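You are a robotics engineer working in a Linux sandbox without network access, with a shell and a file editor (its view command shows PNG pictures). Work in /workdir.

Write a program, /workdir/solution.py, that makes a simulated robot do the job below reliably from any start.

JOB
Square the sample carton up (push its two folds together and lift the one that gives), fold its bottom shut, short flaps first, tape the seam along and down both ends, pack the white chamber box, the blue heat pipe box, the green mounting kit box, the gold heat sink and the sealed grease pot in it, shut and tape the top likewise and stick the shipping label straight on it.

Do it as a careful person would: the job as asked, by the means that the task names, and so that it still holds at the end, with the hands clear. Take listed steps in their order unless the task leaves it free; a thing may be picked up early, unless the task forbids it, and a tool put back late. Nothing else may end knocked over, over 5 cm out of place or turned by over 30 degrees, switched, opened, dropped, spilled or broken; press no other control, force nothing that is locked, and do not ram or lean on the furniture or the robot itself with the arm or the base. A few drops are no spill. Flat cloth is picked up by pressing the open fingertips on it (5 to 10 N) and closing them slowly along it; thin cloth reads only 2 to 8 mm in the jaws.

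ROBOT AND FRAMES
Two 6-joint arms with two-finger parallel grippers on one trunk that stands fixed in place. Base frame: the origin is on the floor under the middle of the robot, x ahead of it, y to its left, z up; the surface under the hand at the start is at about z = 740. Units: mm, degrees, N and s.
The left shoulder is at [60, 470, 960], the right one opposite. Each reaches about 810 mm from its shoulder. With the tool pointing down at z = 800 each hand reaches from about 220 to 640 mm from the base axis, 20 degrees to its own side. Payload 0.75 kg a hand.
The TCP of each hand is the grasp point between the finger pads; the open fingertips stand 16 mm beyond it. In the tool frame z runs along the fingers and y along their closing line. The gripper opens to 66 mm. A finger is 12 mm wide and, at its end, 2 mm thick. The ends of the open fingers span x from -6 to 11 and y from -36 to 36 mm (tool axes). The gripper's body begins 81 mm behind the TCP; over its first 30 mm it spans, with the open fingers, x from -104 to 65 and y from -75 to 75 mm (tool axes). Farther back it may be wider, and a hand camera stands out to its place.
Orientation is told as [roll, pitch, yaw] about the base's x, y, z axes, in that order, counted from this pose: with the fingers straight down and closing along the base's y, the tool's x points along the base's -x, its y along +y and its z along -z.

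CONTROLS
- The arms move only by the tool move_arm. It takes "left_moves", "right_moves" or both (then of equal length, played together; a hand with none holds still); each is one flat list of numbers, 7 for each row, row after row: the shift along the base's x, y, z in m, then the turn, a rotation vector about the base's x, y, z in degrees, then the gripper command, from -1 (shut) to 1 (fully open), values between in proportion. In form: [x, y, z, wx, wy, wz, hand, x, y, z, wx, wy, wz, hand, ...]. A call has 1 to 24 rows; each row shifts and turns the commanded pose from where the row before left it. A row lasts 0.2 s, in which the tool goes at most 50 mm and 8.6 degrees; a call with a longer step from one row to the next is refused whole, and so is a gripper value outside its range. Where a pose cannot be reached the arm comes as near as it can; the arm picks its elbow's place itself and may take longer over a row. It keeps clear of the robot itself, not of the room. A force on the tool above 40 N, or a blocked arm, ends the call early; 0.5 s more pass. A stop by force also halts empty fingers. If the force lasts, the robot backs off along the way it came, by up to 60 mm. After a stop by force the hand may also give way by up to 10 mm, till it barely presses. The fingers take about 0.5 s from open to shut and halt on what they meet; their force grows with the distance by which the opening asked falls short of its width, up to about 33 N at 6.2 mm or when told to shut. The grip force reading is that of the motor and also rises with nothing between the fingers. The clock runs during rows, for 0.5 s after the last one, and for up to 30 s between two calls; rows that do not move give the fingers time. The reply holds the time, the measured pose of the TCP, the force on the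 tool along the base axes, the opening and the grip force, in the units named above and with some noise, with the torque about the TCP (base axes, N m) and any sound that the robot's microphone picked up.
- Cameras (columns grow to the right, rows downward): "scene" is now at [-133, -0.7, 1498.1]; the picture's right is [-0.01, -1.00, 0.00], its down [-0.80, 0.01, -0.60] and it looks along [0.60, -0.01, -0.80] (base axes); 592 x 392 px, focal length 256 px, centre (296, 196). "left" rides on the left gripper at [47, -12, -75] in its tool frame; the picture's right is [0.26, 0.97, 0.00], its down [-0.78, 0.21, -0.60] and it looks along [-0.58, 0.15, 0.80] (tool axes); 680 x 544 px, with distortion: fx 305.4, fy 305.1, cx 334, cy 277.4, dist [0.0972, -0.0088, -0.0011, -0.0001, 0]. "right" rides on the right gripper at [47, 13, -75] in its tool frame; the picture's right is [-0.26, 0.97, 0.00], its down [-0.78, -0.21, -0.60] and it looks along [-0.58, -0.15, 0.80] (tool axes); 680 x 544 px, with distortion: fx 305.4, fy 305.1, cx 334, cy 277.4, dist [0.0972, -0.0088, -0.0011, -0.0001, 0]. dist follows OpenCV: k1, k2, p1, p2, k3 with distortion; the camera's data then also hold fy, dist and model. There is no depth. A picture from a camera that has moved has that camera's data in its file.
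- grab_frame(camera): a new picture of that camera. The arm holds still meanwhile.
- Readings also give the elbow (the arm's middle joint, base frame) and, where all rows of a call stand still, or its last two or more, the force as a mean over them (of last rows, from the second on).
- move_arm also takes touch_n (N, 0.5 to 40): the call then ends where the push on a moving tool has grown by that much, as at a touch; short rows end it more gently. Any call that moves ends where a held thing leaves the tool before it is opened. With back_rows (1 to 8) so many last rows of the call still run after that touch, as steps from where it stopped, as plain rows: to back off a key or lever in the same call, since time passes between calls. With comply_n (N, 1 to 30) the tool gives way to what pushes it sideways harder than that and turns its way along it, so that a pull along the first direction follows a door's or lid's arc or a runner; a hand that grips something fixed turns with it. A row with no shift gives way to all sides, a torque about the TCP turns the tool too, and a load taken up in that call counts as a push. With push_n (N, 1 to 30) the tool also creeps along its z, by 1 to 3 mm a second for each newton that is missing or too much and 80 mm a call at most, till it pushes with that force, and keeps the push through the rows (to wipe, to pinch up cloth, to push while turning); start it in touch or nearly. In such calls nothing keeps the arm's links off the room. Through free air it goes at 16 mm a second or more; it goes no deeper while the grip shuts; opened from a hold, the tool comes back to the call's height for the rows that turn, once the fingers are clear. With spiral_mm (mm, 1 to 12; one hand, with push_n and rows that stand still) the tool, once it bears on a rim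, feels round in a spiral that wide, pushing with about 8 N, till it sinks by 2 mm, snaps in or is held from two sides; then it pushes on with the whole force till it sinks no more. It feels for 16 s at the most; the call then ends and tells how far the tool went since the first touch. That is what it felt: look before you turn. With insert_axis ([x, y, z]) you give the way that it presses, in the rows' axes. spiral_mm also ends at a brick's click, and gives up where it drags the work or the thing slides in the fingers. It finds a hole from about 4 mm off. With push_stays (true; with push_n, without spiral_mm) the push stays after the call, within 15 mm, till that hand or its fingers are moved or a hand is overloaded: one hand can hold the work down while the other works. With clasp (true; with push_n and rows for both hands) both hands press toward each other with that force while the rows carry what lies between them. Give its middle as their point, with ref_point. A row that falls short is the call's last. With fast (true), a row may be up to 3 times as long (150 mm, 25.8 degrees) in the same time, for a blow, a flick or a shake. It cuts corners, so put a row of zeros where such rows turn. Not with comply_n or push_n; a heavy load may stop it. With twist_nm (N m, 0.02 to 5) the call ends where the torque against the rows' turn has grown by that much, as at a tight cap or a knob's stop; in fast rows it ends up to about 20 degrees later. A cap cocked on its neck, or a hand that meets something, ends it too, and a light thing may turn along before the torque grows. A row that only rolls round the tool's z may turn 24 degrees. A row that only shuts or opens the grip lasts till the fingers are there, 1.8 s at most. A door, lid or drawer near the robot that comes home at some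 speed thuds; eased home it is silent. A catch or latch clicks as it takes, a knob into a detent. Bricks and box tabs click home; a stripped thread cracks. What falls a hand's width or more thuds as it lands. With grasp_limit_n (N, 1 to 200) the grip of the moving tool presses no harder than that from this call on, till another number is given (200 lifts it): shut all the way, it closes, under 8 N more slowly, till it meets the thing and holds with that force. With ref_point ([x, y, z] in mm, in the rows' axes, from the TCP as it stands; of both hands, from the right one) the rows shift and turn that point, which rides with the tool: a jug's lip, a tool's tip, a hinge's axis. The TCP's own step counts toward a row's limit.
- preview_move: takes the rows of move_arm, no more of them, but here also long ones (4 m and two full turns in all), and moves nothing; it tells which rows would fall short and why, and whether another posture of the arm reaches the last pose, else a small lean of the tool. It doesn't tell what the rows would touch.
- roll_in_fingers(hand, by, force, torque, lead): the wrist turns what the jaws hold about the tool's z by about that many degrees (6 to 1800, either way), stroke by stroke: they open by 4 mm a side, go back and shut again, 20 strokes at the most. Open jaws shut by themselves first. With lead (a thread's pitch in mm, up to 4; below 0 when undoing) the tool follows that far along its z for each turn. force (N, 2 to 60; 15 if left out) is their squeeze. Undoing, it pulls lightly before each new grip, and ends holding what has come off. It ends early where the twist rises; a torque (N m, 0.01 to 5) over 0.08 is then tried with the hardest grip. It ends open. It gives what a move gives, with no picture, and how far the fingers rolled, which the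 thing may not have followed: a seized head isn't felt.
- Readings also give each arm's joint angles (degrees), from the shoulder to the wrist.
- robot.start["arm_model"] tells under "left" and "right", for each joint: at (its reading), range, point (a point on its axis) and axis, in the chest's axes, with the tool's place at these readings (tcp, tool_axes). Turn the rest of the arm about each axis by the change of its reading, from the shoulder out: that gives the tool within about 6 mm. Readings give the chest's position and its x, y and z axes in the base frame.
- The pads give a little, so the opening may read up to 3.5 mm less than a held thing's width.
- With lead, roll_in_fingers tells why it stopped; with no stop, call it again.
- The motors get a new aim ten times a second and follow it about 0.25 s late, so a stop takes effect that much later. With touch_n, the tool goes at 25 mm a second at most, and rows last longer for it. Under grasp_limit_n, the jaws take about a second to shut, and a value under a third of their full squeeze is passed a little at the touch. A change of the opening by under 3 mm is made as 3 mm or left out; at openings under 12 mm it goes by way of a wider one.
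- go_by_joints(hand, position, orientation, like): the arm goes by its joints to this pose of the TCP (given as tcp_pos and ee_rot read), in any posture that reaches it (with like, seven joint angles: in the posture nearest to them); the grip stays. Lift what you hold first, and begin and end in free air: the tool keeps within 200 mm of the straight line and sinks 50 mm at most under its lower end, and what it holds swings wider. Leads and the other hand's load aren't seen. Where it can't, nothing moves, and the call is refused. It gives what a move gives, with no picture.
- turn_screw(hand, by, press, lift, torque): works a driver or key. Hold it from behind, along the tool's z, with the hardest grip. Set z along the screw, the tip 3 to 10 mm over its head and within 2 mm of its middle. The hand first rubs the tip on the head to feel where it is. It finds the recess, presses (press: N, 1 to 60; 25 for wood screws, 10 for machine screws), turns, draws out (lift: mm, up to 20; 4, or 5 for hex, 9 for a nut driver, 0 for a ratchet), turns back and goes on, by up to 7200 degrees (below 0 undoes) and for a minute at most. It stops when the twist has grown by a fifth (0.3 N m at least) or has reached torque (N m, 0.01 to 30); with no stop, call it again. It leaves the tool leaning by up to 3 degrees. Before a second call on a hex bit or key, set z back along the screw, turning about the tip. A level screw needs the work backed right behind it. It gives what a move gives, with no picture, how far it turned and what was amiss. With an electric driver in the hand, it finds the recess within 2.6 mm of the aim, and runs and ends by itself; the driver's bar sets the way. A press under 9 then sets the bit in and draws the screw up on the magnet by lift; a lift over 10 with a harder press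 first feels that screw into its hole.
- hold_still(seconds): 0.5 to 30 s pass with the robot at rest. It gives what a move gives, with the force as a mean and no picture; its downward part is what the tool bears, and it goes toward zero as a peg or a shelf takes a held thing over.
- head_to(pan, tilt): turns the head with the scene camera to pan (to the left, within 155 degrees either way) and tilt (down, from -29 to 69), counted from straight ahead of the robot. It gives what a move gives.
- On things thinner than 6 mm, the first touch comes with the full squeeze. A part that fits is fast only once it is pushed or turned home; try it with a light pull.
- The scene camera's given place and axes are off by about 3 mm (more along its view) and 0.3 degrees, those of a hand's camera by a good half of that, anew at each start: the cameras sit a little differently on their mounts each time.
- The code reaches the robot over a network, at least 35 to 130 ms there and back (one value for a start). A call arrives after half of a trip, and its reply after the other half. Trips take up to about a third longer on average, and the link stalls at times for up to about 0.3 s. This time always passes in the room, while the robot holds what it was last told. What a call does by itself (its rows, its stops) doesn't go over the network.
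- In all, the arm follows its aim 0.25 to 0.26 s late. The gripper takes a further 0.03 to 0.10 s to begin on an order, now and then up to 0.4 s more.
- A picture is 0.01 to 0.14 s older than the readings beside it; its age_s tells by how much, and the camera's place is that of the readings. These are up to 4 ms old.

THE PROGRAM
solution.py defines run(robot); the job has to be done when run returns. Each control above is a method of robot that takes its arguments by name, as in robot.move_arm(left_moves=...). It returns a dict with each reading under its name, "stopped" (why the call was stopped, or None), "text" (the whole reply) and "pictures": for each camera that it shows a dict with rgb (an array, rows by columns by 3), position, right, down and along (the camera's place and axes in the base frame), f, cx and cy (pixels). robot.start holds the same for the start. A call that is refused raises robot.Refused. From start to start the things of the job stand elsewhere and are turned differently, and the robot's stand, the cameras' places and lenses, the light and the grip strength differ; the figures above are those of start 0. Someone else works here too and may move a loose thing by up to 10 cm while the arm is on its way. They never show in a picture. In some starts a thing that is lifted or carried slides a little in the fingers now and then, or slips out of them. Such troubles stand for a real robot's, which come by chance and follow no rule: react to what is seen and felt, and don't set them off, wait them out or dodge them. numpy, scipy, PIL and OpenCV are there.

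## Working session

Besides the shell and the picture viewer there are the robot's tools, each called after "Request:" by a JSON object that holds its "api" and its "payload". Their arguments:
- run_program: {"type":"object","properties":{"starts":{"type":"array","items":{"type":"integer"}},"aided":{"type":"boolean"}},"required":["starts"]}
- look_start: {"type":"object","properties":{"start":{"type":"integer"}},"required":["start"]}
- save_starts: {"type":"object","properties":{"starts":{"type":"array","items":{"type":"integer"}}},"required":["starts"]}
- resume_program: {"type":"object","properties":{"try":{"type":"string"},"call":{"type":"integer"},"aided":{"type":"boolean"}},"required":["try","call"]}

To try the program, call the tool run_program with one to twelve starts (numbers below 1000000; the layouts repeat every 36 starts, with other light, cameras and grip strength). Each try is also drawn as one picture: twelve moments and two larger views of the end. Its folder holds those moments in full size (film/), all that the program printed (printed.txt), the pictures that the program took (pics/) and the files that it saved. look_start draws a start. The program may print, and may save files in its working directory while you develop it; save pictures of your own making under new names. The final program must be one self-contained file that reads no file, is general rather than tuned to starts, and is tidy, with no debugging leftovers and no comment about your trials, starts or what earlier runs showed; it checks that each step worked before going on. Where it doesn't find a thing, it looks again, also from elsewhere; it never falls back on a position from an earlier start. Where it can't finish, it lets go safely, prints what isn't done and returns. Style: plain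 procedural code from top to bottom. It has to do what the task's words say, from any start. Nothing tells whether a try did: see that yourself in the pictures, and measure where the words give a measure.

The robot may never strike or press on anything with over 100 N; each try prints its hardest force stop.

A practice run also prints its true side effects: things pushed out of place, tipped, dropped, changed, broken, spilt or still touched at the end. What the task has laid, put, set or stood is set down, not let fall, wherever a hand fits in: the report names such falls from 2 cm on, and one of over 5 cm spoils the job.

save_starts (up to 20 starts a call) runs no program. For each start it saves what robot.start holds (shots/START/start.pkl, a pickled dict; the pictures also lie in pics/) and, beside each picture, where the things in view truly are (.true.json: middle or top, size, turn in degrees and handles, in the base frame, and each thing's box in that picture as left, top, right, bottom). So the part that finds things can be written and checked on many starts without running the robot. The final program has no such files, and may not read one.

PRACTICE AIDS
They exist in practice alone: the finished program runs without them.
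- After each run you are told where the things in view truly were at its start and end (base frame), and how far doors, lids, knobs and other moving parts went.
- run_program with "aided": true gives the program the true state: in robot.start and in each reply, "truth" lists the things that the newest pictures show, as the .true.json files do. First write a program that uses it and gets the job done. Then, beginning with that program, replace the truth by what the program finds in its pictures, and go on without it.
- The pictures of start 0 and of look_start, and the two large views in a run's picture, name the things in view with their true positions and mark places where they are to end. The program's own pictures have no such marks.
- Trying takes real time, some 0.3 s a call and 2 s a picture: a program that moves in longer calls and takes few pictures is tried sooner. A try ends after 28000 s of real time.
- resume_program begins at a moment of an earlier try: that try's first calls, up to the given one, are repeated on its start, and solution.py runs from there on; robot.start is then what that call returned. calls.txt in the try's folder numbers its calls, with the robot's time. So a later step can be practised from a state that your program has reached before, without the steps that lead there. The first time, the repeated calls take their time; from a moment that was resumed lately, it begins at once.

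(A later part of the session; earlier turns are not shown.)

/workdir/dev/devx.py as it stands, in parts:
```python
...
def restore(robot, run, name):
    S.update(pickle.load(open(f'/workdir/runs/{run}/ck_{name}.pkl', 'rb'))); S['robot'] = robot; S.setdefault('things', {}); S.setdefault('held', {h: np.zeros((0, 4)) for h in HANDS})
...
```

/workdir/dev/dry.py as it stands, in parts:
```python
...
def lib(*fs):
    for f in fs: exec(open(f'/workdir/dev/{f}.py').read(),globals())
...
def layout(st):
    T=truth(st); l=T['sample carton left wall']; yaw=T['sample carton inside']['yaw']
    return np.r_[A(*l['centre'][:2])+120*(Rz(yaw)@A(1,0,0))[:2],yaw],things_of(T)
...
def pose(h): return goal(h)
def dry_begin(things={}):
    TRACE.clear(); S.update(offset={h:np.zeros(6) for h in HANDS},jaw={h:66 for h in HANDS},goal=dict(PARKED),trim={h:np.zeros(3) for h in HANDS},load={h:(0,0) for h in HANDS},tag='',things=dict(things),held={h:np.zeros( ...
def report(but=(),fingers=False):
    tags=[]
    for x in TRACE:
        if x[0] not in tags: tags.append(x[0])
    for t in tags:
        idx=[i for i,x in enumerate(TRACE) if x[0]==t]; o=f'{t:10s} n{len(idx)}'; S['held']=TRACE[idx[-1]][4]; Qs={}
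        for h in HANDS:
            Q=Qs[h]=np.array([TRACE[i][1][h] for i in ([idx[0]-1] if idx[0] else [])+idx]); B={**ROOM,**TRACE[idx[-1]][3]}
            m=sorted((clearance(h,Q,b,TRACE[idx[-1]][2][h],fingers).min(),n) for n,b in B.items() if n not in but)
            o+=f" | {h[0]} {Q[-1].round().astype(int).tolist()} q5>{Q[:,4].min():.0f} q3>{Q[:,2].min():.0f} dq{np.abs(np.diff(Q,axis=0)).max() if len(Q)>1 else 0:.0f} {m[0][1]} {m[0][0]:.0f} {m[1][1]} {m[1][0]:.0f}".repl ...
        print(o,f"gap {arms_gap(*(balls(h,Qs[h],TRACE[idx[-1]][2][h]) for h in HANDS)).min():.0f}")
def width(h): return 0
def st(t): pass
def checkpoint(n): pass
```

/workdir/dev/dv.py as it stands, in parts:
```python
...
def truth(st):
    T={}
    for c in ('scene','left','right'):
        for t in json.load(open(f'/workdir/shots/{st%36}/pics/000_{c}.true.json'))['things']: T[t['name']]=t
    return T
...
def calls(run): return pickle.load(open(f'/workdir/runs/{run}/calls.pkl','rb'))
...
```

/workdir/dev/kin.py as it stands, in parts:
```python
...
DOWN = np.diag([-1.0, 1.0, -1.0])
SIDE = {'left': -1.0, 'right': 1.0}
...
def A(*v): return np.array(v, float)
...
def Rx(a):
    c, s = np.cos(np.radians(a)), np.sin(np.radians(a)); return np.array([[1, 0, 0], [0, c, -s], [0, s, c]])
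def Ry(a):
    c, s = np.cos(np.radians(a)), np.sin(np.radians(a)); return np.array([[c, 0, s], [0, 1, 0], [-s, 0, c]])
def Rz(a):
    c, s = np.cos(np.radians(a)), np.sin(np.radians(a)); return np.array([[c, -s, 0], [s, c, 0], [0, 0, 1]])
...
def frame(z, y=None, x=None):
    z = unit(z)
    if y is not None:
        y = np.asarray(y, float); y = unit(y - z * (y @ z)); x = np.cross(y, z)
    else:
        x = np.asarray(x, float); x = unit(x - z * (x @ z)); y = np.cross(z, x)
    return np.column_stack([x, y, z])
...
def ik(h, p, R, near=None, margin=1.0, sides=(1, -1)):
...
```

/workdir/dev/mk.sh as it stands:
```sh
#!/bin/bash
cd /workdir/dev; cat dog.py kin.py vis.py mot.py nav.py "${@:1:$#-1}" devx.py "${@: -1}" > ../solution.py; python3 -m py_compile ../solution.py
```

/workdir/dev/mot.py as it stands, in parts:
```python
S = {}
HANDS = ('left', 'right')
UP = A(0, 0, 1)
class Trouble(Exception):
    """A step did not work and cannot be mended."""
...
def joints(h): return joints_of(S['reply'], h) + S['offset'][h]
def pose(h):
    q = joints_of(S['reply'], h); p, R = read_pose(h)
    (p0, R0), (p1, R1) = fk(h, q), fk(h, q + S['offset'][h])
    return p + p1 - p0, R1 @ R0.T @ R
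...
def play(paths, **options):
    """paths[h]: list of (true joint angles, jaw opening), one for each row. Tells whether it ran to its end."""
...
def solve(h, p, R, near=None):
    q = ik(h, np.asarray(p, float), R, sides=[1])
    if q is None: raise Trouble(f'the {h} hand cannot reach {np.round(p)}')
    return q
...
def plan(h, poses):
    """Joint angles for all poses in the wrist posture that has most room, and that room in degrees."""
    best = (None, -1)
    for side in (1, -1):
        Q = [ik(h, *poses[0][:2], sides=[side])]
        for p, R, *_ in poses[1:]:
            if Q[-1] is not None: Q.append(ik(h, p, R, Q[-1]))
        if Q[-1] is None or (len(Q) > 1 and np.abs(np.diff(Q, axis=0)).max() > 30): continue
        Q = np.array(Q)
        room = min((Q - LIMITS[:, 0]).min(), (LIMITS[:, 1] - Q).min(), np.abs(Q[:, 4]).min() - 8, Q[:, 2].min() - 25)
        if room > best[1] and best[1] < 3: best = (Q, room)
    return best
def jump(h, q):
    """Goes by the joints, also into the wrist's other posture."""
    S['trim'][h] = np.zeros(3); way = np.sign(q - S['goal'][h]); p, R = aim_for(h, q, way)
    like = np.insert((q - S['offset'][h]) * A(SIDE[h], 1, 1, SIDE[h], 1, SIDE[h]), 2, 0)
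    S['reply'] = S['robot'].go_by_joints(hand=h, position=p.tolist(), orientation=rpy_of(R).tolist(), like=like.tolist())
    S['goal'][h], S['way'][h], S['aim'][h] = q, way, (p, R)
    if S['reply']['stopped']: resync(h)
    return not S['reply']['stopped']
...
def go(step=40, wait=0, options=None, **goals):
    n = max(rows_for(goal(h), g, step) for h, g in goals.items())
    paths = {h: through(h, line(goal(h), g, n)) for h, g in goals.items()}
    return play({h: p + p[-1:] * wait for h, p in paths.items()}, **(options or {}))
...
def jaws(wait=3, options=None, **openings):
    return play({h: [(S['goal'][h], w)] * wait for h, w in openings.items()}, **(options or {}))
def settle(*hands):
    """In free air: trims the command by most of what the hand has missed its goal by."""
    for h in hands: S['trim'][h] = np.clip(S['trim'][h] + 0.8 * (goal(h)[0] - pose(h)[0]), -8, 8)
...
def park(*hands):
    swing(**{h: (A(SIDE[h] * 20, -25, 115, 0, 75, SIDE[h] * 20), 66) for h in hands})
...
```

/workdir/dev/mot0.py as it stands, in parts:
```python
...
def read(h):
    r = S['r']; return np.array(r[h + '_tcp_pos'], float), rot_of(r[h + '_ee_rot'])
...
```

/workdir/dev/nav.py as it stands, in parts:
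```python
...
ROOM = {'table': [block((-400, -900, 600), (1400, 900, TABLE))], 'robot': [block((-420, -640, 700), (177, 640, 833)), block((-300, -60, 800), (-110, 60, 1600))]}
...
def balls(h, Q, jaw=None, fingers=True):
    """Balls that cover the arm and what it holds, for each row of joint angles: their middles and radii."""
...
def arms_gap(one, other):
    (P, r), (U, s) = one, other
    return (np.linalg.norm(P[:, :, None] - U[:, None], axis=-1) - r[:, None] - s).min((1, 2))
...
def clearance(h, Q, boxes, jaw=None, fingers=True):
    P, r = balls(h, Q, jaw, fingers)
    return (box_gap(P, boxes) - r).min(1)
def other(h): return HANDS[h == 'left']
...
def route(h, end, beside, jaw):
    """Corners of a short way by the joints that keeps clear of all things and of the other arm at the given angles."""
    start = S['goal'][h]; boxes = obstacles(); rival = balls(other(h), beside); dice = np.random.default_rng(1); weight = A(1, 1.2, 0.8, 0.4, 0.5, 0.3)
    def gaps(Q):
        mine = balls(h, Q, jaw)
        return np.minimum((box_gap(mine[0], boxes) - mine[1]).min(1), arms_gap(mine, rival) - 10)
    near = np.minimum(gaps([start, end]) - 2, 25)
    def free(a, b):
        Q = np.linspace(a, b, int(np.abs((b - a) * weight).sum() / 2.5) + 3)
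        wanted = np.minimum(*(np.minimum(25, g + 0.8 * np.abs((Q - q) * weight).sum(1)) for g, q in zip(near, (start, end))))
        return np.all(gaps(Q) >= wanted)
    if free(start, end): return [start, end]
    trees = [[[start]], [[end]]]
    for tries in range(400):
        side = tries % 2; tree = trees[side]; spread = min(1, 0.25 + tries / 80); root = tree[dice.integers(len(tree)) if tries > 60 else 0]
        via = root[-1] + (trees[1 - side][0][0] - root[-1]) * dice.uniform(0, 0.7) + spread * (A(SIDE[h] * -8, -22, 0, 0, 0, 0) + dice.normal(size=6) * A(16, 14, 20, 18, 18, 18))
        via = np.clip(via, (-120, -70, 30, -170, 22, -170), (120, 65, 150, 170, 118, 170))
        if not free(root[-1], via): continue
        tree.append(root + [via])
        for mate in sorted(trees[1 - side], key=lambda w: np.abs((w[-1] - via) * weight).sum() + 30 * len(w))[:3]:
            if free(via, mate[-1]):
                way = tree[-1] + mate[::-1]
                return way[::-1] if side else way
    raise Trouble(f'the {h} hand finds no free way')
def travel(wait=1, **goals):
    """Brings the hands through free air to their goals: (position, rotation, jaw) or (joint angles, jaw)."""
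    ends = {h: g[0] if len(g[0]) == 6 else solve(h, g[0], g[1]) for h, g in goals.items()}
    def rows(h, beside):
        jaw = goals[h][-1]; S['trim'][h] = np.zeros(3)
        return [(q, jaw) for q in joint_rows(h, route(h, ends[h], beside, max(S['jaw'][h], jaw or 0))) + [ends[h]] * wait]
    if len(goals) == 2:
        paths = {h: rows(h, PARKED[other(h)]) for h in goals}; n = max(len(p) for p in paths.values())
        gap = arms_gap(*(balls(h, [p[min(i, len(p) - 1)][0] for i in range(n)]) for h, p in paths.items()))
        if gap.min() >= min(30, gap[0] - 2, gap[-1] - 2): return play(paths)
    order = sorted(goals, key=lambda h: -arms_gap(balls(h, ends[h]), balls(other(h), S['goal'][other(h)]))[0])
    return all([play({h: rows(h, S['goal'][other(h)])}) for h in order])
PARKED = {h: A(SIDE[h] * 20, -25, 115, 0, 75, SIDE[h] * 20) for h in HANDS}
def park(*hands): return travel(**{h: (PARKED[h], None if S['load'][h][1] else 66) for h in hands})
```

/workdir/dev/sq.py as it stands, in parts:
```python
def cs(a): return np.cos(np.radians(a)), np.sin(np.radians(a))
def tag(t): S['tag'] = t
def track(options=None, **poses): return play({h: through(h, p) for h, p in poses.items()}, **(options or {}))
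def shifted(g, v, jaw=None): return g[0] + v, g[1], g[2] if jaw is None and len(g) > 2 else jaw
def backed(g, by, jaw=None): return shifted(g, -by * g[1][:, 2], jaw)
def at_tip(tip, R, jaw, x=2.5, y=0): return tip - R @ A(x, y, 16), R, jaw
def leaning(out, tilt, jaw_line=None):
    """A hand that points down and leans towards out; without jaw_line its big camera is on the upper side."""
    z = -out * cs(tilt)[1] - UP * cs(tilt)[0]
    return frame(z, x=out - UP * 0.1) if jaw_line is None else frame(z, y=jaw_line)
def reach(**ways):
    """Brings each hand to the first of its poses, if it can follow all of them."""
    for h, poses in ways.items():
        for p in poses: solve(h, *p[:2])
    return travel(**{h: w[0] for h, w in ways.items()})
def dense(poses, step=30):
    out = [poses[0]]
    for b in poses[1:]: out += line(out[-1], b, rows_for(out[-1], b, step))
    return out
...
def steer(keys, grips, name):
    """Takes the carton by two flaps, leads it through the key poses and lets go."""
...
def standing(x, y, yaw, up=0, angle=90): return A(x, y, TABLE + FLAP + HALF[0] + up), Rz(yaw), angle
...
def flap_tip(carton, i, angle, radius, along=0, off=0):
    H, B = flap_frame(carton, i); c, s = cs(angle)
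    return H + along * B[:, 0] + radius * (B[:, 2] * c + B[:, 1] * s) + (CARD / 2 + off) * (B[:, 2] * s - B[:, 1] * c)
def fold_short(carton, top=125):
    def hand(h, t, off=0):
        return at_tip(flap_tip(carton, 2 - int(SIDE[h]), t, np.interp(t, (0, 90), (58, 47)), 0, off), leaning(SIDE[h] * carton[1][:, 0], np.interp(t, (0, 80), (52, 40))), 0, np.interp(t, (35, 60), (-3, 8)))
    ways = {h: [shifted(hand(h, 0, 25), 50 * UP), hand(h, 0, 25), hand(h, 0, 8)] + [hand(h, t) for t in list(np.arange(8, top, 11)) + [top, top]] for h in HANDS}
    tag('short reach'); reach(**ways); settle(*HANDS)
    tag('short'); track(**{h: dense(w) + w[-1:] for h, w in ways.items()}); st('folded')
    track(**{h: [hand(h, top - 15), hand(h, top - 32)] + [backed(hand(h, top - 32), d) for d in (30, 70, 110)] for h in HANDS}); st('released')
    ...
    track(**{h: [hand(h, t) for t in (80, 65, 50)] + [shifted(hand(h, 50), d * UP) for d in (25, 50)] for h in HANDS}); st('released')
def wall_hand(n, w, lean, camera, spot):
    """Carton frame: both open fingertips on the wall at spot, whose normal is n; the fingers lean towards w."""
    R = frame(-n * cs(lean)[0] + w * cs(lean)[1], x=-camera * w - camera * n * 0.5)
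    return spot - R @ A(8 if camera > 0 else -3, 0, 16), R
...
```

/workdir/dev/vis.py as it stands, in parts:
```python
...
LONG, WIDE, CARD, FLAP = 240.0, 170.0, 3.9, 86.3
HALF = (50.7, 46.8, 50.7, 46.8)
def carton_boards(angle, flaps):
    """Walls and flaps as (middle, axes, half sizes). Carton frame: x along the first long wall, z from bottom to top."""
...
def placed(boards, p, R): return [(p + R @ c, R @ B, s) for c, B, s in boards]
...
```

```bash
cd /workdir/dev
python3 - <<'E'
s=open('/workdir/dev/sq.py').read()
a=s.index('def fold_short'); b=s.index('def wall_hand')
s=s[:a]+'''def rest(seconds): S['reply'] = S['robot'].hold_still(seconds=seconds)
def fold_short(carton, top=153):
    def hand(h, t, off=0):
        return at_tip(flap_tip(carton, 2 - int(SIDE[h]), t, np.interp(t, (0, 90, 120, 160), (58, 47, 47, 55)), 0, off), leaning(SIDE[h] * carton[1][:, 0], np.interp(t, (0, 80, 125, 160), (52, 40, 36, 8))), 0, np.interp(t, (35, 60), (-3, 8)))
    ways = {h: [shifted(hand(h, 0, 25), 50 * UP), hand(h, 0, 25), hand(h, 0, 8)] + [hand(h, t) for t in np.linspace(8, top, 15)] for h in HANDS}
    tag('short reach'); reach(**ways); settle(*HANDS)
    tag('short'); track(**{h: dense(w) for h, w in ways.items()}); rest(4); st('folded')
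    track(**{h: [hand(h, t) for t in np.linspace(top, 75, 7)[1:]] + [backed(hand(h, 75), d) for d in (30, 70)] for h in HANDS}); st('released')
def fold_long(carton):
    e = carton[1][:, 0]
    def hand(h, t, off=0):
        return at_tip(flap_tip(carton, 1 - int(SIDE[h]), t, 58, 14, off + 2), leaning(SIDE[h] * e, 45), 0, 5)
    ways = {h: [shifted(hand(h, 0, 30), 62 * UP), hand(h, 0, 30), hand(h, 0, 8)] + [hand(h, t) for t in (8, 19, 30, 41, 52, 63, 74, 84, 92, 97)] for h in HANDS}
    tag('long reach'); reach(**ways); settle(*HANDS)
    tag('long'); track(**{h: dense(w) for h, w in ways.items()}); rest(4); st('folded')
    track(**{h: [hand(h, t) for t in (80, 65, 50, 40)] + [shifted(hand(h, 40), d * UP) for d in (25, 50)] for h in HANDS}); st('released')
'''+s[b:]
open('/workdir/dev/sq.py','w').write(s)
E
cat > tp.py <<'E'
ROLLER, GRIP = A(141, -52, 0), A(-38, -17, -2)
GUN_BALLS = np.array([(x, -17, 0, 15) for x in (-140, -115, -90, -65)] + [(33 + 30 * c, 8 + 30 * s, 0, 30) for c, s in map(cs, range(0, 360, 60))] + [(100, -30, 0, 30), (128, -42, 0, 29)], float)
def gun_grip(gun, lean=38): return gun[0] + gun[1] @ GRIP, gun[1] @ Ry(-lean) @ DOWN, 50
def carry(h, thing, shape, kg):
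    """Notes that the hand holds a thing, given as (middle, rotation) in the tool's frame."""
    S['in hand'] = thing; S['load'][h] = thing[0], kg; S['held'][h] = np.column_stack([thing[0] + shape[:, :3] @ thing[1].T, shape[:, 3]])
def holding(p, R):
    """The pose of the hand that puts the held thing at p, R."""
    T = R @ S['in hand'][1].T; return p - T @ S['in hand'][0], T, 0
def take_gun(gun):
    grip = gun_grip(gun); tag('gun reach'); reach(right=[shifted(grip, 80 * UP), grip]); settle('right')
    tag('gun'); go(step=20, wait=1, right=grip); jaws(right=0, wait=4); S['things'].pop('red')
    carry('right', (grip[1].T @ (gun[0] - grip[0]), grip[1].T @ gun[1]), GUN_BALLS, 0.35)
    go(step=12, wait=2, right=shifted(grip, 110 * UP, 0))
def gun_at(carton, x, z, rise, y=0):
    """The roller's middle at x, z of the carton, the handle raised by that angle from the way of the stroke."""
    p, R = carton[:2]; G = R @ np.column_stack([A(0, 0, -1), A(1, 0, 0), A(0, -1, 0)]) @ Rz(90 - rise)
    return holding(p + R @ A(x, y, z) - G @ ROLLER, G)
TOP, END = HALF[0] + CARD / 2, (LONG + CARD) / 2
def stroke(carton, press=6, leg=58):
    r = 12 - press
    start = [gun_at(carton, END + r + d, TOP - leg, 108) for d in (45, 25, 12, 6, 0)]
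    up = [gun_at(carton, END + r, TOP - leg * t, 108) for t in (0.8, 0.6, 0.4, 0.2)] + [gun_at(carton, END + r * cs(a)[0], TOP + r * cs(a)[1], 108 - a / 9) for a in (0, 45, 90)]
    rise = lambda x: np.interp(x, (-END, -70, 70, END), (26, 36, 84, 98))
    first, along = ([gun_at(carton, x, TOP + r, rise(x)) for x in xs] for xs in ((108, 94, 80), np.linspace(80, -END, 15)[1:]))
    down = [gun_at(carton, -END - r * cs(a)[1], TOP + r * cs(a)[0], 26 - a / 15) for a in (45, 90)] + [gun_at(carton, -END - r, TOP - leg * t, 20) for t in (0.2, 0.4, 0.6, 0.8, 1)]
    cut = [gun_at(carton, -END - r, TOP - leg, a) for a in (26, 32, 38, 44)]
    return start, up + first, along, down, cut, [gun_at(carton, -END - r - d, TOP - leg + u, 44) for d, u in ((8, 0), (20, 5), (35, 25), (45, 70))]
def across(carton, z):
    p, R = carton[:2]; return at_tip(p + R @ A(-75, 0, TOP + z), leaning(-R[:, 0], 25), 66, 8)
def aside(carton, z):
    p, R = carton[:2]; return at_tip(p + R @ A(0, 60, TOP + z), leaning(R[:, 1], 40), 66, 8)
def tape(carton, press=6):
    parts = stroke(carton, press)
    tag('hold reach'); reach(left=[across(carton, 75)]); settle('left')
    tag('hold'); go(step=12, wait=1, left=across(carton, -12)); st('held')
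    tag('tape reach'); reach(right=[shifted(parts[0][0], 60 * UP)] + sum(parts[1:], [])); go(wait=2, right=parts[0][0]); measure_gun(); settle('right'); parts = stroke(carton, press)
    tag('start'); track(right=parts[0] + parts[0][-1:] * 2); peek('start'); track(right=parts[1]); peek('up')
    tag('change'); go(step=15, left=across(carton, 25)); go(left=shifted(aside(carton, 25), 15 * carton[1][:, 1])); go(step=12, wait=1, left=aside(carton, -14)); peek('changed')
    for name, part in zip(('along', 'down', 'cut', 'off'), parts[2:]): tag(name); track(right=part); peek(name)
    go(step=15, left=aside(carton, 60)); peek('free')
E
cat > e10.py <<'E'
WATCH = 1200
def measure_gun():
    g = S['truth'].get('red tape gun')
    if g is None: return
    p, R = pose('right'); v = R.T @ (A(*g['centre']) - g['handles'][0]); piv = np.degrees(np.arctan2(v[2], -v[0])); side = np.degrees(np.arctan2(v[1], np.hypot(v[0], v[2]))) - 10.3
    G = DOWN @ Ry(piv) @ Rz(side); c = R.T @ (A(*g['centre']) - p); log('gun', piv, side, c.round(), 'grip', (G.T @ -c).round(), width('right'))
    if S['tag'] in ('gun', 'tape reach'): carry('right', (c, G), GUN_BALLS, 0.35)
def peek(t): look('scene'); st(t); measure_gun()
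def pipeline():
    carton = see(); fold_short(carton); carton = see()
    c = (335, -60, -25); steer([carton, (carton[0] + 10 * UP, *carton[1:]), standing(*c, 10), standing(*c, -1)], {'left': (2, 25, 42), 'right': (0, 25, 42)}, 'yaw'); carton = see(); checkpoint('yawed')
    fold_long(carton); carton = see(); checkpoint('long')
    take_gun((A(*S['truth']['red tape gun']['centre']), Rz(10))); carton = see(); measure_gun(); checkpoint('gun')
    tape(carton); park('left'); look('left'); look('scene'); log(list(S['truth']))
def main(robot):
    restore(robot, '014_start108', 'stood'); pipeline()
E
cat > t.py <<'E'
exec(open('/workdir/dev/dry.py').read()); lib('sq','tp','e10')
flat,B=layout(0); dry_begin(B); S['truth']=truth(0)
def rest(s): pass
def peek(t): pass
def measure_gun(): pass
def look(n): pass
def log(*a): pass
c=standing(335,-60,-25)
seq=iter([(standing(350,0,-90),0,0),(standing(350,0,-90),90,0),(c,90,0),(c,90,54),(c,90,90)])
def see(l=False):
    c,f,g=next(seq); S['things']['carton']=placed(carton_boards(90,[[0]*4,[g,f,g,f]]),*c[:2]); return c
try: pipeline()
except Trouble as x: print(x)
report(fingers=False)
E
python3 t.py | cut -c1-200
```

```text
Traceback (most recent call last):
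  File "/workdir/dev/t.py", line 12, in <module>
    try: pipeline()
         ~~~~~~~~^^
  File "<string>", line 13, in pipeline
KeyError: 'red tape gun'
```

```bash
cd /workdir/dev; python3 - <<'E'
exec(open('/workdir/dev/dv.py').read())
import pickle
C=calls('014_start108')
for c in C[:10]:
    for t in c[2].get('truth',[]):
        if 'gun' in t['name']: g=t
print(g if 'g' in dir() else None, [t['name'] for t in C[0][2]['truth'] if 'carton' not in t['name']])
print([ (s,truth(s)['red tape gun']['centre'][:2]) for s in range(36) if 'red tape gun' in truth(s)])
E
```

```text
None ['white chamber box', 'blue heat pipe box', 'green mounting kit box', 'gold heat sink', 'sealed grease pot', 'shipping label']
[(1, [369.0, -431.0]), (2, [369.0, -531.0]), (8, [369.0, -381.0]), (13, [369.0, -331.0]), (17, [369.0, -381.0]), (18, [369.0, -431.0]), (23, [369.0, -481.0])]
```

```bash
cd /workdir/dev; python3 - <<'E'
exec(open('/workdir/dev/dv.py').read())
C=calls('010_start36')
print([(i,c[0][:4],c[1].get('camera'),any('gun' in t['name'] for t in c[2].get('truth',[]))) for i,c in enumerate(C) if c[0]=='grab_frame'])
print(next(t for c in C for t in c[2].get('truth',[]) if 'gun' in t['name']))
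E
cut -c1-200 ../runs/010_start36/log.txt; cut -c1-200 ../runs/010_start72/log.txt | head -8
```

```text
[(4, 'grab', 'scene', True), (12, 'grab', 'left', True), (14, 'grab', 'left', True), (16, 'grab', 'left', True), (18, 'grab', 'left', True), (20, 'grab', 'left', True), (22, 'grab', 'left', True), (24, 'grab', 'left', True), (26, 'grab', 'left', True), (27, 'grab', 'scene', True)]
{'name': 'red tape gun', 'centre': [369.0, -481.0, 769.0], 'size': [307.0, 125.0, 58.0], 'yaw': 10.0, 'tilt': 0, 'foot_top_z': [740.0, 798.0], 'handles': [[280.0, -514.0, 769.0]]}
[9] lifted pivot 38.38 side 16.83 centre [-35 14 24] w 21.8 err [1 -1 -2] [-0.1 0.6 0] [2 -1 -12]
[11] hang pivot 38.86 side 18.52 centre [-34 24 20] w 21.8 err [-1 -0 -6] [-0.7 0.6 0.3] [-13 -4 -6]
[12] press pivot 34.63 side 14.23 centre [-35 22 17] w 22.1 err [2 7 27] [2.6 0.3 -1.3] [9 2 22]
[14] roll pivot 35.43 side 15.97 centre [-35 23 17] w 21.8 err [2 5 29] [1.9 -2.1 -0.5] [10 4 9]
[16] roll pivot 35.62 side 15.49 centre [-35 23 17] w 21.8 err [3 6 29] [2.4 -2.5 -0.2] [10 2 13]
[18] roll pivot 35.63 side 15.83 centre [-35 23 18] w 21.8 err [5 6 28] [2.5 -2.2 -0.8] [8 2 16]
[20] cut pivot 35.3 side 14.96 centre [-32 24 16] w 21.8 err [-2 1 6] [-0.3 0.9 -0.5] [-9 -3 2]
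[22] cut pivot 35.8 side 16 centre [-31 23 15] w 21.8 err [-1 -0 4] [-0.7 0.9 0] [-14 -4 0]
[24] cut pivot 36.39 side 15.34 centre [-30 22 15] w 21.8 err [-2 1 9] [0 -0 0.1] [-15 -4 5]
[26] TEXT right hand out of reach approached as far as the arm can: row 2 (row 2: joint 5 at its end (1 is at the shoulder); short by 9 mm and 0 degrees)
[26] away pivot 36.55 side 16.58 centre [-31 23 16] w 21.8 err [0 -0 -0] [-0.1 0.1 -0.1] [19 5 -9]
[28] ['sample carton' 'white chamber box' 'sample carton inside' 'blue heat pipe box' 'green mounting kit box' 'gold heat sink' 'sealed grease pot' 'shipping label' 'red tape gun' 'sample carton left 
[9] STOP stopped in row 7 (right hand): the held thing left the tool; the commanded pose is now the measured one
[9] lifted pivot 36.07 side 19.5 centre [20 8 78] w 0 err [0 -0 0] [0 -0.1 -0.1] [0 1 -0]
```

```bash
cd /workdir/dev; sed -i "s/take_gun((A(\*S\['truth'\]\['red tape gun'\]\['centre'\]), Rz(10))); carton = see(); measure_gun()/S['things']['red'] = [(A(369, -481, 769), Rz(10), A(154, 62, 29))]; take_gun((A(369, -481, 769), Rz(10))); look('right'); carton = see(); S['things'].pop('red', 0); measure_gun()/" e10.py; python3 t.py | cut -c1-200
```

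```text
the right hand cannot reach [ 335. -504.  767.]
short reach n16 | l [-28 -3 112 -57 57 90] q5>57 q3>112 dq7 carton 126 robot 213 | r [28 -3 112 57 57 -90] q5>57 q3>112 dq7 carton 126 robot 213 gap 297
short      n29 | l [-37 3 105 -41 52 74] q5>41 q3>92 dq16 carton -26 robot 169 | r [37 3 105 41 52 -74] q5>41 q3>92 dq16 carton -26 robot 169 gap 12
yaw reach  n8 | l [-39 25 65 -35 65 59] q5>52 q3>65 dq9 carton 58 robot 192 | r [56 2 98 31 47 -49] q5>47 q3>96 dq9 carton 58 robot 211 gap 112
yaw grip   n8 | l [-40 27 72 -38 57 64] q5>57 q3>65 dq2 carton 5 robot 188 | r [57 6 104 36 39 -55] q5>39 q3>98 dq2 carton 5 robot 199 gap 126
yaw        n19 | l [-67 13 85 34 53 -55] q5>33 q3>70 dq17 carton 2 robot 188 | r [35 22 72 37 107 -116] q5>39 q3>72 dq11 carton 5 robot 194 gap 104
long reach n2 | l [-63 8 91 36 49 -54] q5>49 q3>85 dq6 carton 51 robot 205 | r [32 16 79 39 109 -118] q5>107 q3>72 dq7 carton 51 robot 196 gap 126
long       n21 | l [-70 17 82 39 53 -62] q5>40 q3>82 dq4 carton -17 robot 127 | r [36 29 63 41 108 -113] q5>97 q3>63 dq5 carton -17 robot 174 gap 44
```

```bash
cd /workdir/dev; cat > t.py <<'E'
exec(open('/workdir/dev/dry.py').read()); lib('sq','tp')
dry_begin({})
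feeders=[layout(s)[1].get('feeder') for s in range(36)]; feeders=[f[0] for f in feeders if f]; print(len(feeders), sorted((f[0][:2].round().astype(int).tolist() for f in feeders),key=lambda v:v[0]-v[1]*0.7)[:8])
leaf=layout(0)[1]['leaflet']
for lean in (-12,0,15,38):
  gun=(A(369,-481,769),Rz(10)); g=gun_grip(gun,lean); carry('right',(g[1].T@(gun[0]-g[0]),g[1].T@gun[1]),GUN_BALLS,0.35)
  for yaw in (-90,-75,-60,-45,-30,-15):
    res=[]
    for x in range(300,441,20):
      for y in range(-160,61,20):
        worst=99
        for z in (877,792.7):
            c=(A(x,y,z),Rz(yaw),90); P=sum(stroke(c),[])[::2]
            Q=[ik('right',*p[:2],sides=[1]) for p in P]
            if any(q is None for q in Q): worst=-99; break
            Q=np.array(Q); S['jaw']['right']=22
            worst=min(worst,Q[:,4].min()-15,122-Q[:,4].max(),Q[:,2].min()-28,160-Q[:,2].max(),172-np.abs(Q[:,[3,5]]).max(),clearance('right',Q,ROOM['robot']+leaf+feeders).min()-5)
            if worst<0: break
        if worst>=0: res.append((y,x,int(worst)))
    if res:
        ymax=max(r[0] for r in res); print(lean,yaw,len(res),'best',max(res,key=lambda r:r[2]),'leftmost',[r for r in res if r[0]==ymax])
E
time python3 t.py
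```

```text
36 [[584, -245], [584, -295], [615, -253], [646, -216], [625, -262], [634, -256], [589, -333], [587, -338]]
-12 -75 2 best (-100, 380, 2) leftmost [(-100, 380, 2), (-100, 400, 0)]
real	0m6.544s
user	0m6.255s
sys	0m0.492s
```

```bash
cd /workdir/dev; cat > t.py <<'E'
exec(open('/workdir/dev/dry.py').read()); lib('sq','tp')
dry_begin({}); S['jaw']['right']=22
for lean,yaw,x,y in ((38,-25,335,-60),(38,-45,380,-110),(0,-30,350,-60),(0,-60,380,-100),(-12,-75,380,-100),(-15,-60,380,-60),(15,-45,380,-80)):
  gun=(A(369,-481,769),Rz(10)); g=gun_grip(gun,lean); carry('right',(g[1].T@(gun[0]-g[0]),g[1].T@gun[1]),GUN_BALLS,0.35)
  for z in (877,792.7):
    P=stroke((A(x,y,z),Rz(yaw),90)); P=[P[0][0],P[1][-1],P[2][6],P[2][-1],P[3][-1]]
    def f(p):
        q=ik('right',*p[:2],margin=-200,sides=[1])
        return 'far' if q is None else ' '.join('%d'%v for v in q)+' c%d'%clearance('right',q,ROOM['robot'])[0]
    print(lean,yaw,int(z),' | '.join(f(p) for p in P))
E
python3 t.py
```

```text
38 -25 877 16 30 66 53 62 123 c184 | 37 3 90 30 41 136 c211 | 81 -1 103 -59 42 -148 c154 | 107 22 89 -79 72 -140 c0 | 109 33 90 -85 75 -131 c-20
38 -25 792 16 35 75 60 55 110 c177 | 37 6 102 43 28 120 c209 | 81 4 113 -77 36 -125 c114 | 107 30 94 -83 70 -126 c0 | 109 43 90 -87 74 -120 c-20
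38 -45 877 5 15 91 56 50 120 c202 | 32 -4 99 13 34 158 c214 | 77 5 94 -61 56 -140 c193 | 96 36 65 -75 83 -147 c75 | 97 46 65 -79 84 -142 c60
38 -45 792 5 21 99 68 44 103 c195 | 32 -1 112 23 18 147 c213 | 77 10 105 -72 50 -123 c159 | 96 42 71 -77 80 -136 c75 | 97 55 65 -80 82 -133 c-11
0 -30 877 14 26 98 119 54 63 c190 | 33 2 115 133 37 36 c211 | 70 0 123 -161 34 -52 c166 | 96 15 112 -130 50 -100 c97 | 98 28 112 -134 59 -97 c46
0 -30 792 14 36 100 125 61 51 c175 | 33 12 121 144 49 21 c205 | 70 10 129 -166 50 -45 c109 | 96 27 114 -137 60 -88 c40 | 98 41 110 -138 68 -88 c-32
0 -60 877 9 4 133 152 51 35 c210 | 41 -9 129 -157 31 -23 c215 | 74 9 109 -116 51 -88 c187 | 88 36 76 -103 61 -127 c133 | 89 47 73 -107 64 -124 c51
0 -60 792 9 20 135 157 67 27 c161 | 41 2 136 -164 49 -13 c170 | 74 19 114 -125 59 -73 c113 | 88 45 78 -109 64 -115 c48 | 89 57 71 -110 66 -116 c-32
-12 -75 877 21 2 149 -169 74 13 c140 | 53 -4 133 -137 61 -35 c200 | 73 19 102 -120 64 -85 c182 | 82 47 60 -107 60 -130 c131 | 82 57 55 -108 61 -131 c59
-12 -75 792 21 25 148 -169 95 17 c72 | 53 10 137 -142 76 -22 c126 | 73 28 106 -125 71 -73 c111 | 82 55 61 -111 63 -120 c56 | 82 68 51 -111 63 -124 c-2
-15 -60 877 20 14 132 174 71 21 c181 | 46 2 127 -161 56 -17 c211 | 72 17 107 -139 56 -70 c182 | 85 39 75 -122 51 -114 c122 | 85 49 72 -125 54 -114 c43
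-15 -60 792 20 31 131 175 87 20 c135 | 46 16 130 -164 73 -12 c136 | 72 27 110 -144 66 -61 c103 | 85 48 77 -128 57 -104 c38 | 85 60 69 -129 59 -107 c-33
15 -45 877 8 13 107 105 41 76 c203 | 35 -5 114 113 9 60 c214 | 75 4 107 -98 39 -107 c193 | 94 30 83 -94 62 -131 c95 | 95 40 82 -99 66 -126 c60
15 -45 792 8 23 111 118 46 57 c193 | 35 2 123 157 21 15 c210 | 75 12 115 -115 43 -84 c125 | 94 38 86 -100 64 -118 c59 | 95 51 81 -103 68 -116 c-23
```

```bash
cd /workdir/dev; cat > t.py <<'E'
exec(open('/workdir/dev/dry.py').read()); lib('sq','tp')
dry_begin({}); S['jaw']['right']=22
feeders=[layout(s)[1]['feeder'][0] for s in range(36)]
for lean in (-18,-8,0,10,20):
  gun=(A(369,-481,769),Rz(10)); g=gun_grip(gun,lean); carry('right',(g[1].T@(gun[0]-g[0]),g[1].T@gun[1]),GUN_BALLS,0.35)
  for yaw in (-100,-90,-80,-70):
    res=[]
    for x in range(340,441,20):
      for y in range(-220,1,20):
        W=[]
        for z in (877,792.7):
            c=(A(x,y,z),Rz(yaw),90); r=6
            P=[gun_at(c,END+45,TOP-55,102),gun_at(c,END+r,TOP-55,102),gun_at(c,END,TOP+r,95),gun_at(c,0,TOP+r,60),gun_at(c,-END-r,TOP,24),gun_at(c,-END-r,TOP-55,24),gun_at(c,-END-r,TOP-55,42)]
            Q=[ik('right',*p[:2],sides=[1],margin=-4) for p in P]
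            if any(q is None for q in Q): W=[[-99]*7]; break
            Q=np.array(Q)
            W.append([Q[:,4].min()-15,Q[:,2].min()-30,160-Q[:,2].max(),172-np.abs(Q[:,[3,5]]).max(),clearance('right',Q,ROOM['robot'][:1]).min()-3,clearance('right',Q,feeders+[placed([(A(0,0,0),np.eye(3),A(1,1,1))],A(0,0,0),np.eye(3))[0]]).min(),100-np.abs(np.diff(Q,axis=0)).max()])
        W=np.min(W,0)
        if W.min()>=0: res.append((x,y,W.round().astype(int).tolist()))
    if res:
        ymax=max(r[1] for r in res); print(lean,yaw,len(res),'best',max(res,key=lambda r:min(r[2])),'leftmost',max([r for r in res if r[1]==ymax],key=lambda r:min(r[2])))
E
time python3 t.py
```

```text
-18 -100 3 best (440, -200, [48, 17, 3, 31, 35, 60, 38]) leftmost (420, -180, [49, 9, 1, 31, 27, 77, 34])
-18 -90 12 best (440, -160, [43, 20, 10, 18, 43, 43, 39]) leftmost (420, -140, [44, 12, 8, 25, 26, 63, 37])
-18 -80 7 best (440, -100, [36, 12, 20, 11, 14, 9, 36]) leftmost (440, -100, [36, 12, 20, 11, 14, 9, 36])
-8 -90 6 best (440, -180, [40, 17, 6, 11, 44, 43, 37]) leftmost (420, -160, [44, 7, 4, 19, 29, 63, 31])
-8 -80 10 best (400, -120, [39, 16, 9, 8, 11, 49, 37]) leftmost (400, -120, [39, 16, 9, 8, 11, 49, 37])
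-8 -70 1 best (400, -60, [34, 8, 21, 2, 10, 16, 33]) leftmost (400, -60, [34, 8, 21, 2, 10, 16, 33])
0 -90 3 best (440, -200, [25, 14, 4, 2, 50, 43, 34]) leftmost (420, -180, [30, 3, 1, 10, 37, 63, 26])
0 -80 2 best (380, -140, [26, 16, 3, 2, 22, 68, 34]) leftmost (380, -140, [26, 16, 3, 2, 22, 68, 34])
real	0m2.337s
user	0m2.361s
sys	0m0.176s
```

```bash
cd /workdir/dev; sed -i 's/^def gun_grip.*/def gun_grip(gun, lean=-12, roll=0, twist=0): return gun[0] + gun[1] @ GRIP, gun[1] @ Rz(twist) @ Rx(roll) @ Ry(-lean) @ DOWN @ Rz(180), 50/' tp.py; cat > t.py <<'E'
exec(open('/workdir/dev/dry.py').read()); lib('sq','tp')
dry_begin({}); S['jaw']['right']=22
feeders=[layout(s)[1]['feeder'][0] for s in range(36)]+layout(0)[1]['leaflet']
for lean in (-15,-3):
  gun=(A(369,-481,769),Rz(10)); g=gun_grip(gun,lean); carry('right',(g[1].T@(gun[0]-g[0]),g[1].T@gun[1]),GUN_BALLS,0.35)
  for yaw in (-70,-60,-50,-40,-30,-20,-10,0):
    res=[]
    for x in range(320,441,20):
      for y in range(-160,61,20):
        W=[]
        for z in (877,792.7):
            c=(A(x,y,z),Rz(yaw),90); r=6
            P=[gun_at(c,END+45,TOP-55,104),gun_at(c,END+r,TOP-55,104),gun_at(c,END,TOP+r,95),gun_at(c,0,TOP+r,60),gun_at(c,-END-r,TOP,24),gun_at(c,-END-r,TOP-55,24),gun_at(c,-END-r,TOP-55,42)]
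            Q=[ik('right',*p[:2],sides=[-1],margin=-4) for p in P]; L=[ik('left',*p[:2],sides=[1]) for p in (across(c,0),aside(c,0))]
            if any(q is None for q in Q+L): W=[[-99]*8]; break
            Q=np.array(Q); L=np.array(L)
            W.append([-Q[:,4].max()-15,Q[:,2].min()-30,160-Q[:,2].max(),172-np.abs(Q[:,[3,5]]).max(),clearance('right',Q,ROOM['robot']).min()-3,clearance('right',Q,feeders).min(),L[:,2].min()-30,arms_gap(balls('right',Q),balls('left',L[[0,0,0,1,1,1,1]])).min()])
        W=np.min(W,0)
        if W.min()>=0: res.append((x,y,W.round().astype(int).tolist()))
    if res: print(lean,yaw,len(res),'best',max(res,key=lambda r:min(r[2])),'x',min(r[0] for r in res),max(r[0] for r in res),'y',min(r[1] for r in res),max(r[1] for r in res))
E
time python3 t.py
```

```text
real	0m3.486s
user	0m3.456s
sys	0m0.236s
```

```bash
cd /workdir/dev; python3 - <<'E'
s=open('t.py').read()
s=s.replace("if W.min()>=0: res","if W.min()>=-80: res").replace("len(res),'best'","sum(min(r[2])>=0 for r in res),'best'").replace(",'x',min(r[0] for r in res),max(r[0] for r in res),'y',min(r[1] for r in res),max(r[1] for r in res)","").replace("key=lambda r:min(r[2])","key=lambda r:min(r[2])+0.1*sorted(r[2])[1]")
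s+='''
c=(A(380,-60,877),Rz(-30),90)
for p in (across(c,0),aside(c,0)): print(ik('left',*p[:2],margin=-99,sides=[1]))
for p in [gun_at(c,END+45,TOP-55,104),gun_at(c,END,TOP+r,95),gun_at(c,0,TOP+r,60),gun_at(c,-END-r,TOP,24),gun_at(c,-END-r,TOP-55,42)]: print(ik('right',*p[:2],margin=-99,sides=[-1]),p[0])
'''
open('t.py','w').write(s)
E
python3 t.py
```

```text
-15 -60 0 best (320, 0, [37, 14, 23, 37, -31, 41, 12, 15])
-15 -50 0 best (320, -40, [38, 53, 25, 61, -31, 18, 16, 15])
-15 -40 0 best (440, 60, [17, 33, 70, 74, -22, 15, 11, 15])
-15 -30 0 best (320, -20, [36, 76, 35, 85, -31, 19, 50, 15])
-15 -20 0 best (340, -60, [41, 62, 28, 100, -31, 15, 43, 15])
-15 -10 0 best (340, -60, [45, 46, 20, 106, -31, 22, 33, 15])
-15 0 0 best (340, -40, [49, 22, 16, 94, -31, 53, 31, 15])
-3 -60 0 best (320, -20, [26, 8, 18, 24, -23, 41, 1, 15])
-3 -50 0 best (320, -40, [21, 44, 24, 45, -23, 18, 16, 15])
-3 -40 0 best (320, 0, [21, 50, 37, 52, -23, 16, 43, 15])
-3 -30 0 best (340, -20, [19, 72, 37, 70, -23, 17, 45, 15])
-3 -20 0 best (340, -60, [24, 60, 27, 85, -23, 15, 43, 15])
-3 -10 0 best (360, -60, [33, 36, 20, 92, -23, 18, 31, 15])
-3 0 0 best (360, -60, [38, 11, 10, 78, -23, 47, 19, 15])
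[-67.96  28.11  75.    17.85  57.99 -44.95]
[-41.11  44.93  50.87 -40.08  78.42  85.2 ]
[ 15.35  28.63  94.75 -57.69 -55.06  58.98] [ 592.5  -180.38 1039.87]
[ 22.51  14.44 102.34 -56.18 -46.65  52.97] [ 530.32 -144.48 1110.92]
[ 56.73   0.91 121.29  -8.31 -35.1  -23.  ] [ 329.74  -28.67 1108.17]
[ 91.62  17.59 113.65  39.15 -49.89 -94.37] [ 140.9    80.35 1034.43]
[ 86.4   17.25 118.65  31.07 -52.45 -69.1 ] [ 175.27   60.51 1020.43]
```

```bash
cd /workdir/dev
python3 - <<'E'
s=open('mot.py').read()
s=s.replace("q = ik(h, np.asarray(p, float), R, sides=[1])","q = ik(h, np.asarray(p, float), R, sides=[np.sign(S['goal'][h][4])])")
open('mot.py','w').write(s)
s=open('nav.py').read()
s=s.replace("via = np.clip(via, (-120, -70, 30, -170, 22, -170), (120, 65, 150, 170, 118, 170))","via = np.clip(via, (-120, -70, 30, -170, -100, -170), (120, 65, 150, 170, 118, 170)); via[4] = np.sign(root[-1][4]) * max(22, abs(via[4]))")
a=s.index("    if len(goals) == 2:"); b=s.index('PARKED =')
s=s[:a]+'''    if len(goals) == 2 and all(ends[h][4] * S['goal'][h][4] > 0 for h in goals):
        paths = {h: rows(h, PARKED[other(h)]) for h in goals}; n = max(len(p) for p in paths.values())
        gap = arms_gap(*(balls(h, [p[min(i, len(p) - 1)][0] for i in range(n)]) for h, p in paths.items()))
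        if gap.min() >= min(30, gap[0] - 2, gap[-1] - 2): return play(paths)
    for h in sorted(goals, key=lambda h: -arms_gap(balls(h, ends[h]), balls(other(h), S['goal'][other(h)]))[0]):
        path = rows(h, S['goal'][other(h)]); bend = np.array([q[4] for q, _ in path]) * np.sign(S['goal'][h][4])
        if bend[-1] < 0:
            first, last = np.argmax(bend < 10), np.argmax(bend < max(-12, bend[-1] + 0.01))
            if not ((first == 0 or play({h: path[:first]})) and jump(h, path[last][0])): return False
            path = path[last:]
        if not play({h: path}): return False
    return True
'''+s[b:]
open('nav.py','w').write(s)
s=open('sq.py').read()
a=s.index('def reach'); b=s.index('def dense')
s=s[:a]+'''def reach(**ways):
    """Brings each hand to the first of its poses, in a wrist posture that suits all of them."""
    ends = {h: plan(h, poses)[0] for h, poses in ways.items()}
    for h, Q in ends.items():
        if Q is None: raise Trouble(f'the {h} hand cannot follow the way from {np.round(ways[h][0][0])}')
    return travel(**{h: (Q[0], ways[h][0][2]) for h, Q in ends.items()})
'''+s[b:]
open('sq.py','w').write(s)
s=open('mot.py').read()
s=s.replace("Q.append(ik(h, p, R, Q[-1]))","Q.append(ik(h, p, R, sides=[side]))").replace("np.abs(np.diff(Q, axis=0)).max() > 30","np.abs(np.diff(Q, axis=0)).max() > 90").replace("best = (None, -1)\n    for side in (1, -1):\n        Q = [ik","best = (None, -9)\n    for side in (1, -1):\n        Q = [ik")
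open('mot.py','w').write(s)
s=open('tp.py').read()
s=s.replace("grip = gun_grip(gun); tag","grip = max((gun_grip(gun, -12, r, t) for r in (0, -4, 4) for t in (0, -3, 3, -6, 6)), key=lambda g: min(2, plan('right', [shifted(g, 110 * UP), g])[1])); tag")
s=s.replace("leg=58","leg=62").replace("TOP - leg, 108) for d","TOP - 45, 104) for d").replace("TOP - leg * t, 108)","TOP - 45 * t, 104)").replace("108 - a / 9","104 - a / 12").replace("(26, 36, 84, 98)","(30, 40, 84, 96)").replace("26 - a / 15","30 - a / 15").replace("TOP - leg * t, 20)","TOP - leg * t, 24)").replace("(26, 32, 38, 44)","(30, 36, 42, 48)").replace("TOP - leg + u, 44)","TOP - leg + u, 48)")
s=s.replace("[shifted(parts[0][0], 60 * UP)] + sum(parts[1:], [])","[shifted(parts[0][0], 40 * UP)] + sum(parts, [])")
open('tp.py','w').write(s)
s=open('e10.py').read()
a=s.index('def measure_gun'); b=s.index('def peek')
s=s[:a]+'''def measure_gun():
    g = S['truth'].get('red tape gun')
    if g is None: return log('gun unseen')
    p, R = pose('right'); v = R.T @ (A(*g['centre']) - g['handles'][0]); piv = np.degrees(np.arctan2(v[2], v[0])); side = np.degrees(np.arctan2(-v[1], np.hypot(v[0], v[2]))) - 10.3
    G = Rx(180) @ Ry(piv) @ Rz(side); c = R.T @ (A(*g['centre']) - p); log('gun', piv, side, c.round(), 'grip', (G.T @ -c).round(), width('right'))
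    if S['tag'] in ('gun', 'tape reach'): carry('right', (c, G), GUN_BALLS, 0.35)
'''+s[b:]
s=s.replace("c = (335, -60, -25)","c = (345, -50, -25)")
open('e10.py','w').write(s)
s=open('dry.py').read()
s=s.replace("def pose(h)","def jump(h,q): return play({h:[(q,None)]})\ndef pose(h)").replace("q5>{Q[:,4].min():.0f}","q5>{np.abs(Q[:,4]).min():.0f}")
open('dry.py','w').write(s)
E
cat > t.py <<'E'
exec(open('/workdir/dev/dry.py').read()); lib('sq','tp','e10')
flat,B=layout(0); dry_begin(B); S['truth']=truth(0)
def rest(s): pass
def peek(t): pass
def look(n): pass
def log(*a): print(*a)
def measure_gun():
    if S['tag']=='gun':
        c,G=S['in hand']; print(c, np.round(G-Rx(180)@Ry(-12),2).ravel())
c=standing(345,-50,-25)
seq=iter([(standing(350,0,-90),0,0),(standing(350,0,-90),90,0),(c,90,0),(c,90,54),(c,90,90)])
def see(l=False):
    c,f,g=next(seq); S['things']['carton']=placed(carton_boards(90,[[0]*4,[g,f,g,f]]),*c[:2]); return c
try: pipeline()
except Trouble as x: print(x)
report(fingers=False)
E
python3 t.py | cut -c1-200 | tail -16
```

```text
yaw reach  n8 | l [-39 25 65 -35 65 59] q5>52 q3>65 dq9 carton 58 robot 192 | r [56 2 98 31 47 -49] q5>47 q3>96 dq9 carton 58 robot 211 gap 112
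yaw grip   n8 | l [-40 27 72 -38 57 64] q5>57 q3>65 dq2 carton 5 robot 188 | r [57 6 104 36 39 -55] q5>39 q3>98 dq2 carton 5 robot 199 gap 126
yaw        n19 | l [-65 12 87 33 52 -54] q5>33 q3>70 dq17 carton 2 robot 188 | r [35 25 67 38 108 -114] q5>39 q3>67 dq11 carton 5 robot 190 gap 104
long reach n2 | l [-61 7 92 35 48 -52] q5>48 q3>87 dq5 carton 51 robot 206 | r [32 19 75 39 109 -117] q5>108 q3>67 dq8 carton 51 robot 192 gap 126
long       n21 | l [-69 16 84 39 51 -61] q5>39 q3>84 dq4 carton -17 robot 132 | r [37 33 57 41 110 -111] q5>99 q3>57 dq6 carton -17 robot 168 gap 44
gun reach  n45 | l [-69 16 84 39 51 -61] q5>51 q3>84 dq0 carton 72 robot 202 | r [-5 8 126 -4 58 167] q5>58 q3>57 dq6 carton 72 red 106 gap 67
gun        n21 | l [-69 16 84 39 51 -61] q5>51 q3>84 dq0 carton 72 robot 202 | r [-5 4 124 -3 64 167] q5>43 q3>124 dq4 table 84 robot 89 gap 407
hold reach n4 | l [-73 24 68 19 72 -51] q5>51 q3>68 dq7 carton 119 robot 194 | r [-5 4 124 -3 64 167] q5>64 q3>124 dq0 robot 171 feeder 191 gap 373
hold       n9 | l [-73 26 80 22 58 -57] q5>58 q3>68 dq2 carton 57 robot 145 | r [-5 4 124 -3 64 167] q5>64 q3>124 dq0 robot 171 feeder 191 gap 361
tape reach n29 | l [-73 26 80 22 58 -57] q5>58 q3>80 dq0 carton 57 robot 145 | r [19 31 96 -49 -63 52] q5>13 q3>94 dq26 carton 99 feeder 132 gap 198
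start      n17 | l [-73 26 80 22 58 -57] q5>58 q3>80 dq0 carton 57 robot 145 | r [34 10 114 -39 -55 28] q5>55 q3>96 dq6 carton 64 feeder 171 gap 80
change     n20 | l [-43 34 73 -42 65 88] q5>43 q3>71 dq15 carton 57 robot 145 | r [34 10 114 -39 -55 28] q5>55 q3>114 dq0 carton 101 robot 207 gap 49
along      n14 | l [-43 34 73 -42 65 88] q5>65 q3>73 dq0 carton 63 robot 179 | r [90 12 121 19 -51 -74] q5>49 q3>114 dq9 carton 81 robot 92 gap 15
down       n7 | l [-43 34 73 -42 65 88] q5>65 q3>73 dq0 carton 63 robot 179 | r [92 25 122 18 -63 -76] q5>51 q3>120 dq4 robot 51 carton 75 gap 78
cut        n4 | l [-43 34 73 -42 65 88] q5>65 q3>73 dq0 carton 63 robot 179 | r [85 17 125 14 -62 -51] q5>62 q3>122 dq7 robot 51 carton 53 gap 83
off        n26 | l [-20 -25 115 0 75 -20] q5>65 q3>64 dq6 carton 63 robot 179 | r [92 9 118 25 -50 -62] q5>50 q3>118 dq8 carton 53 robot 96 gap 83
```

```bash
cd /workdir/dev; python3 t.py | head -1; ./mk.sh sq.py tp.py e10.py
```

```text
[ 36.75 -17.    -9.86] [-0.  0.  0.  0.  0.  0.  0. -0.  0.]
```

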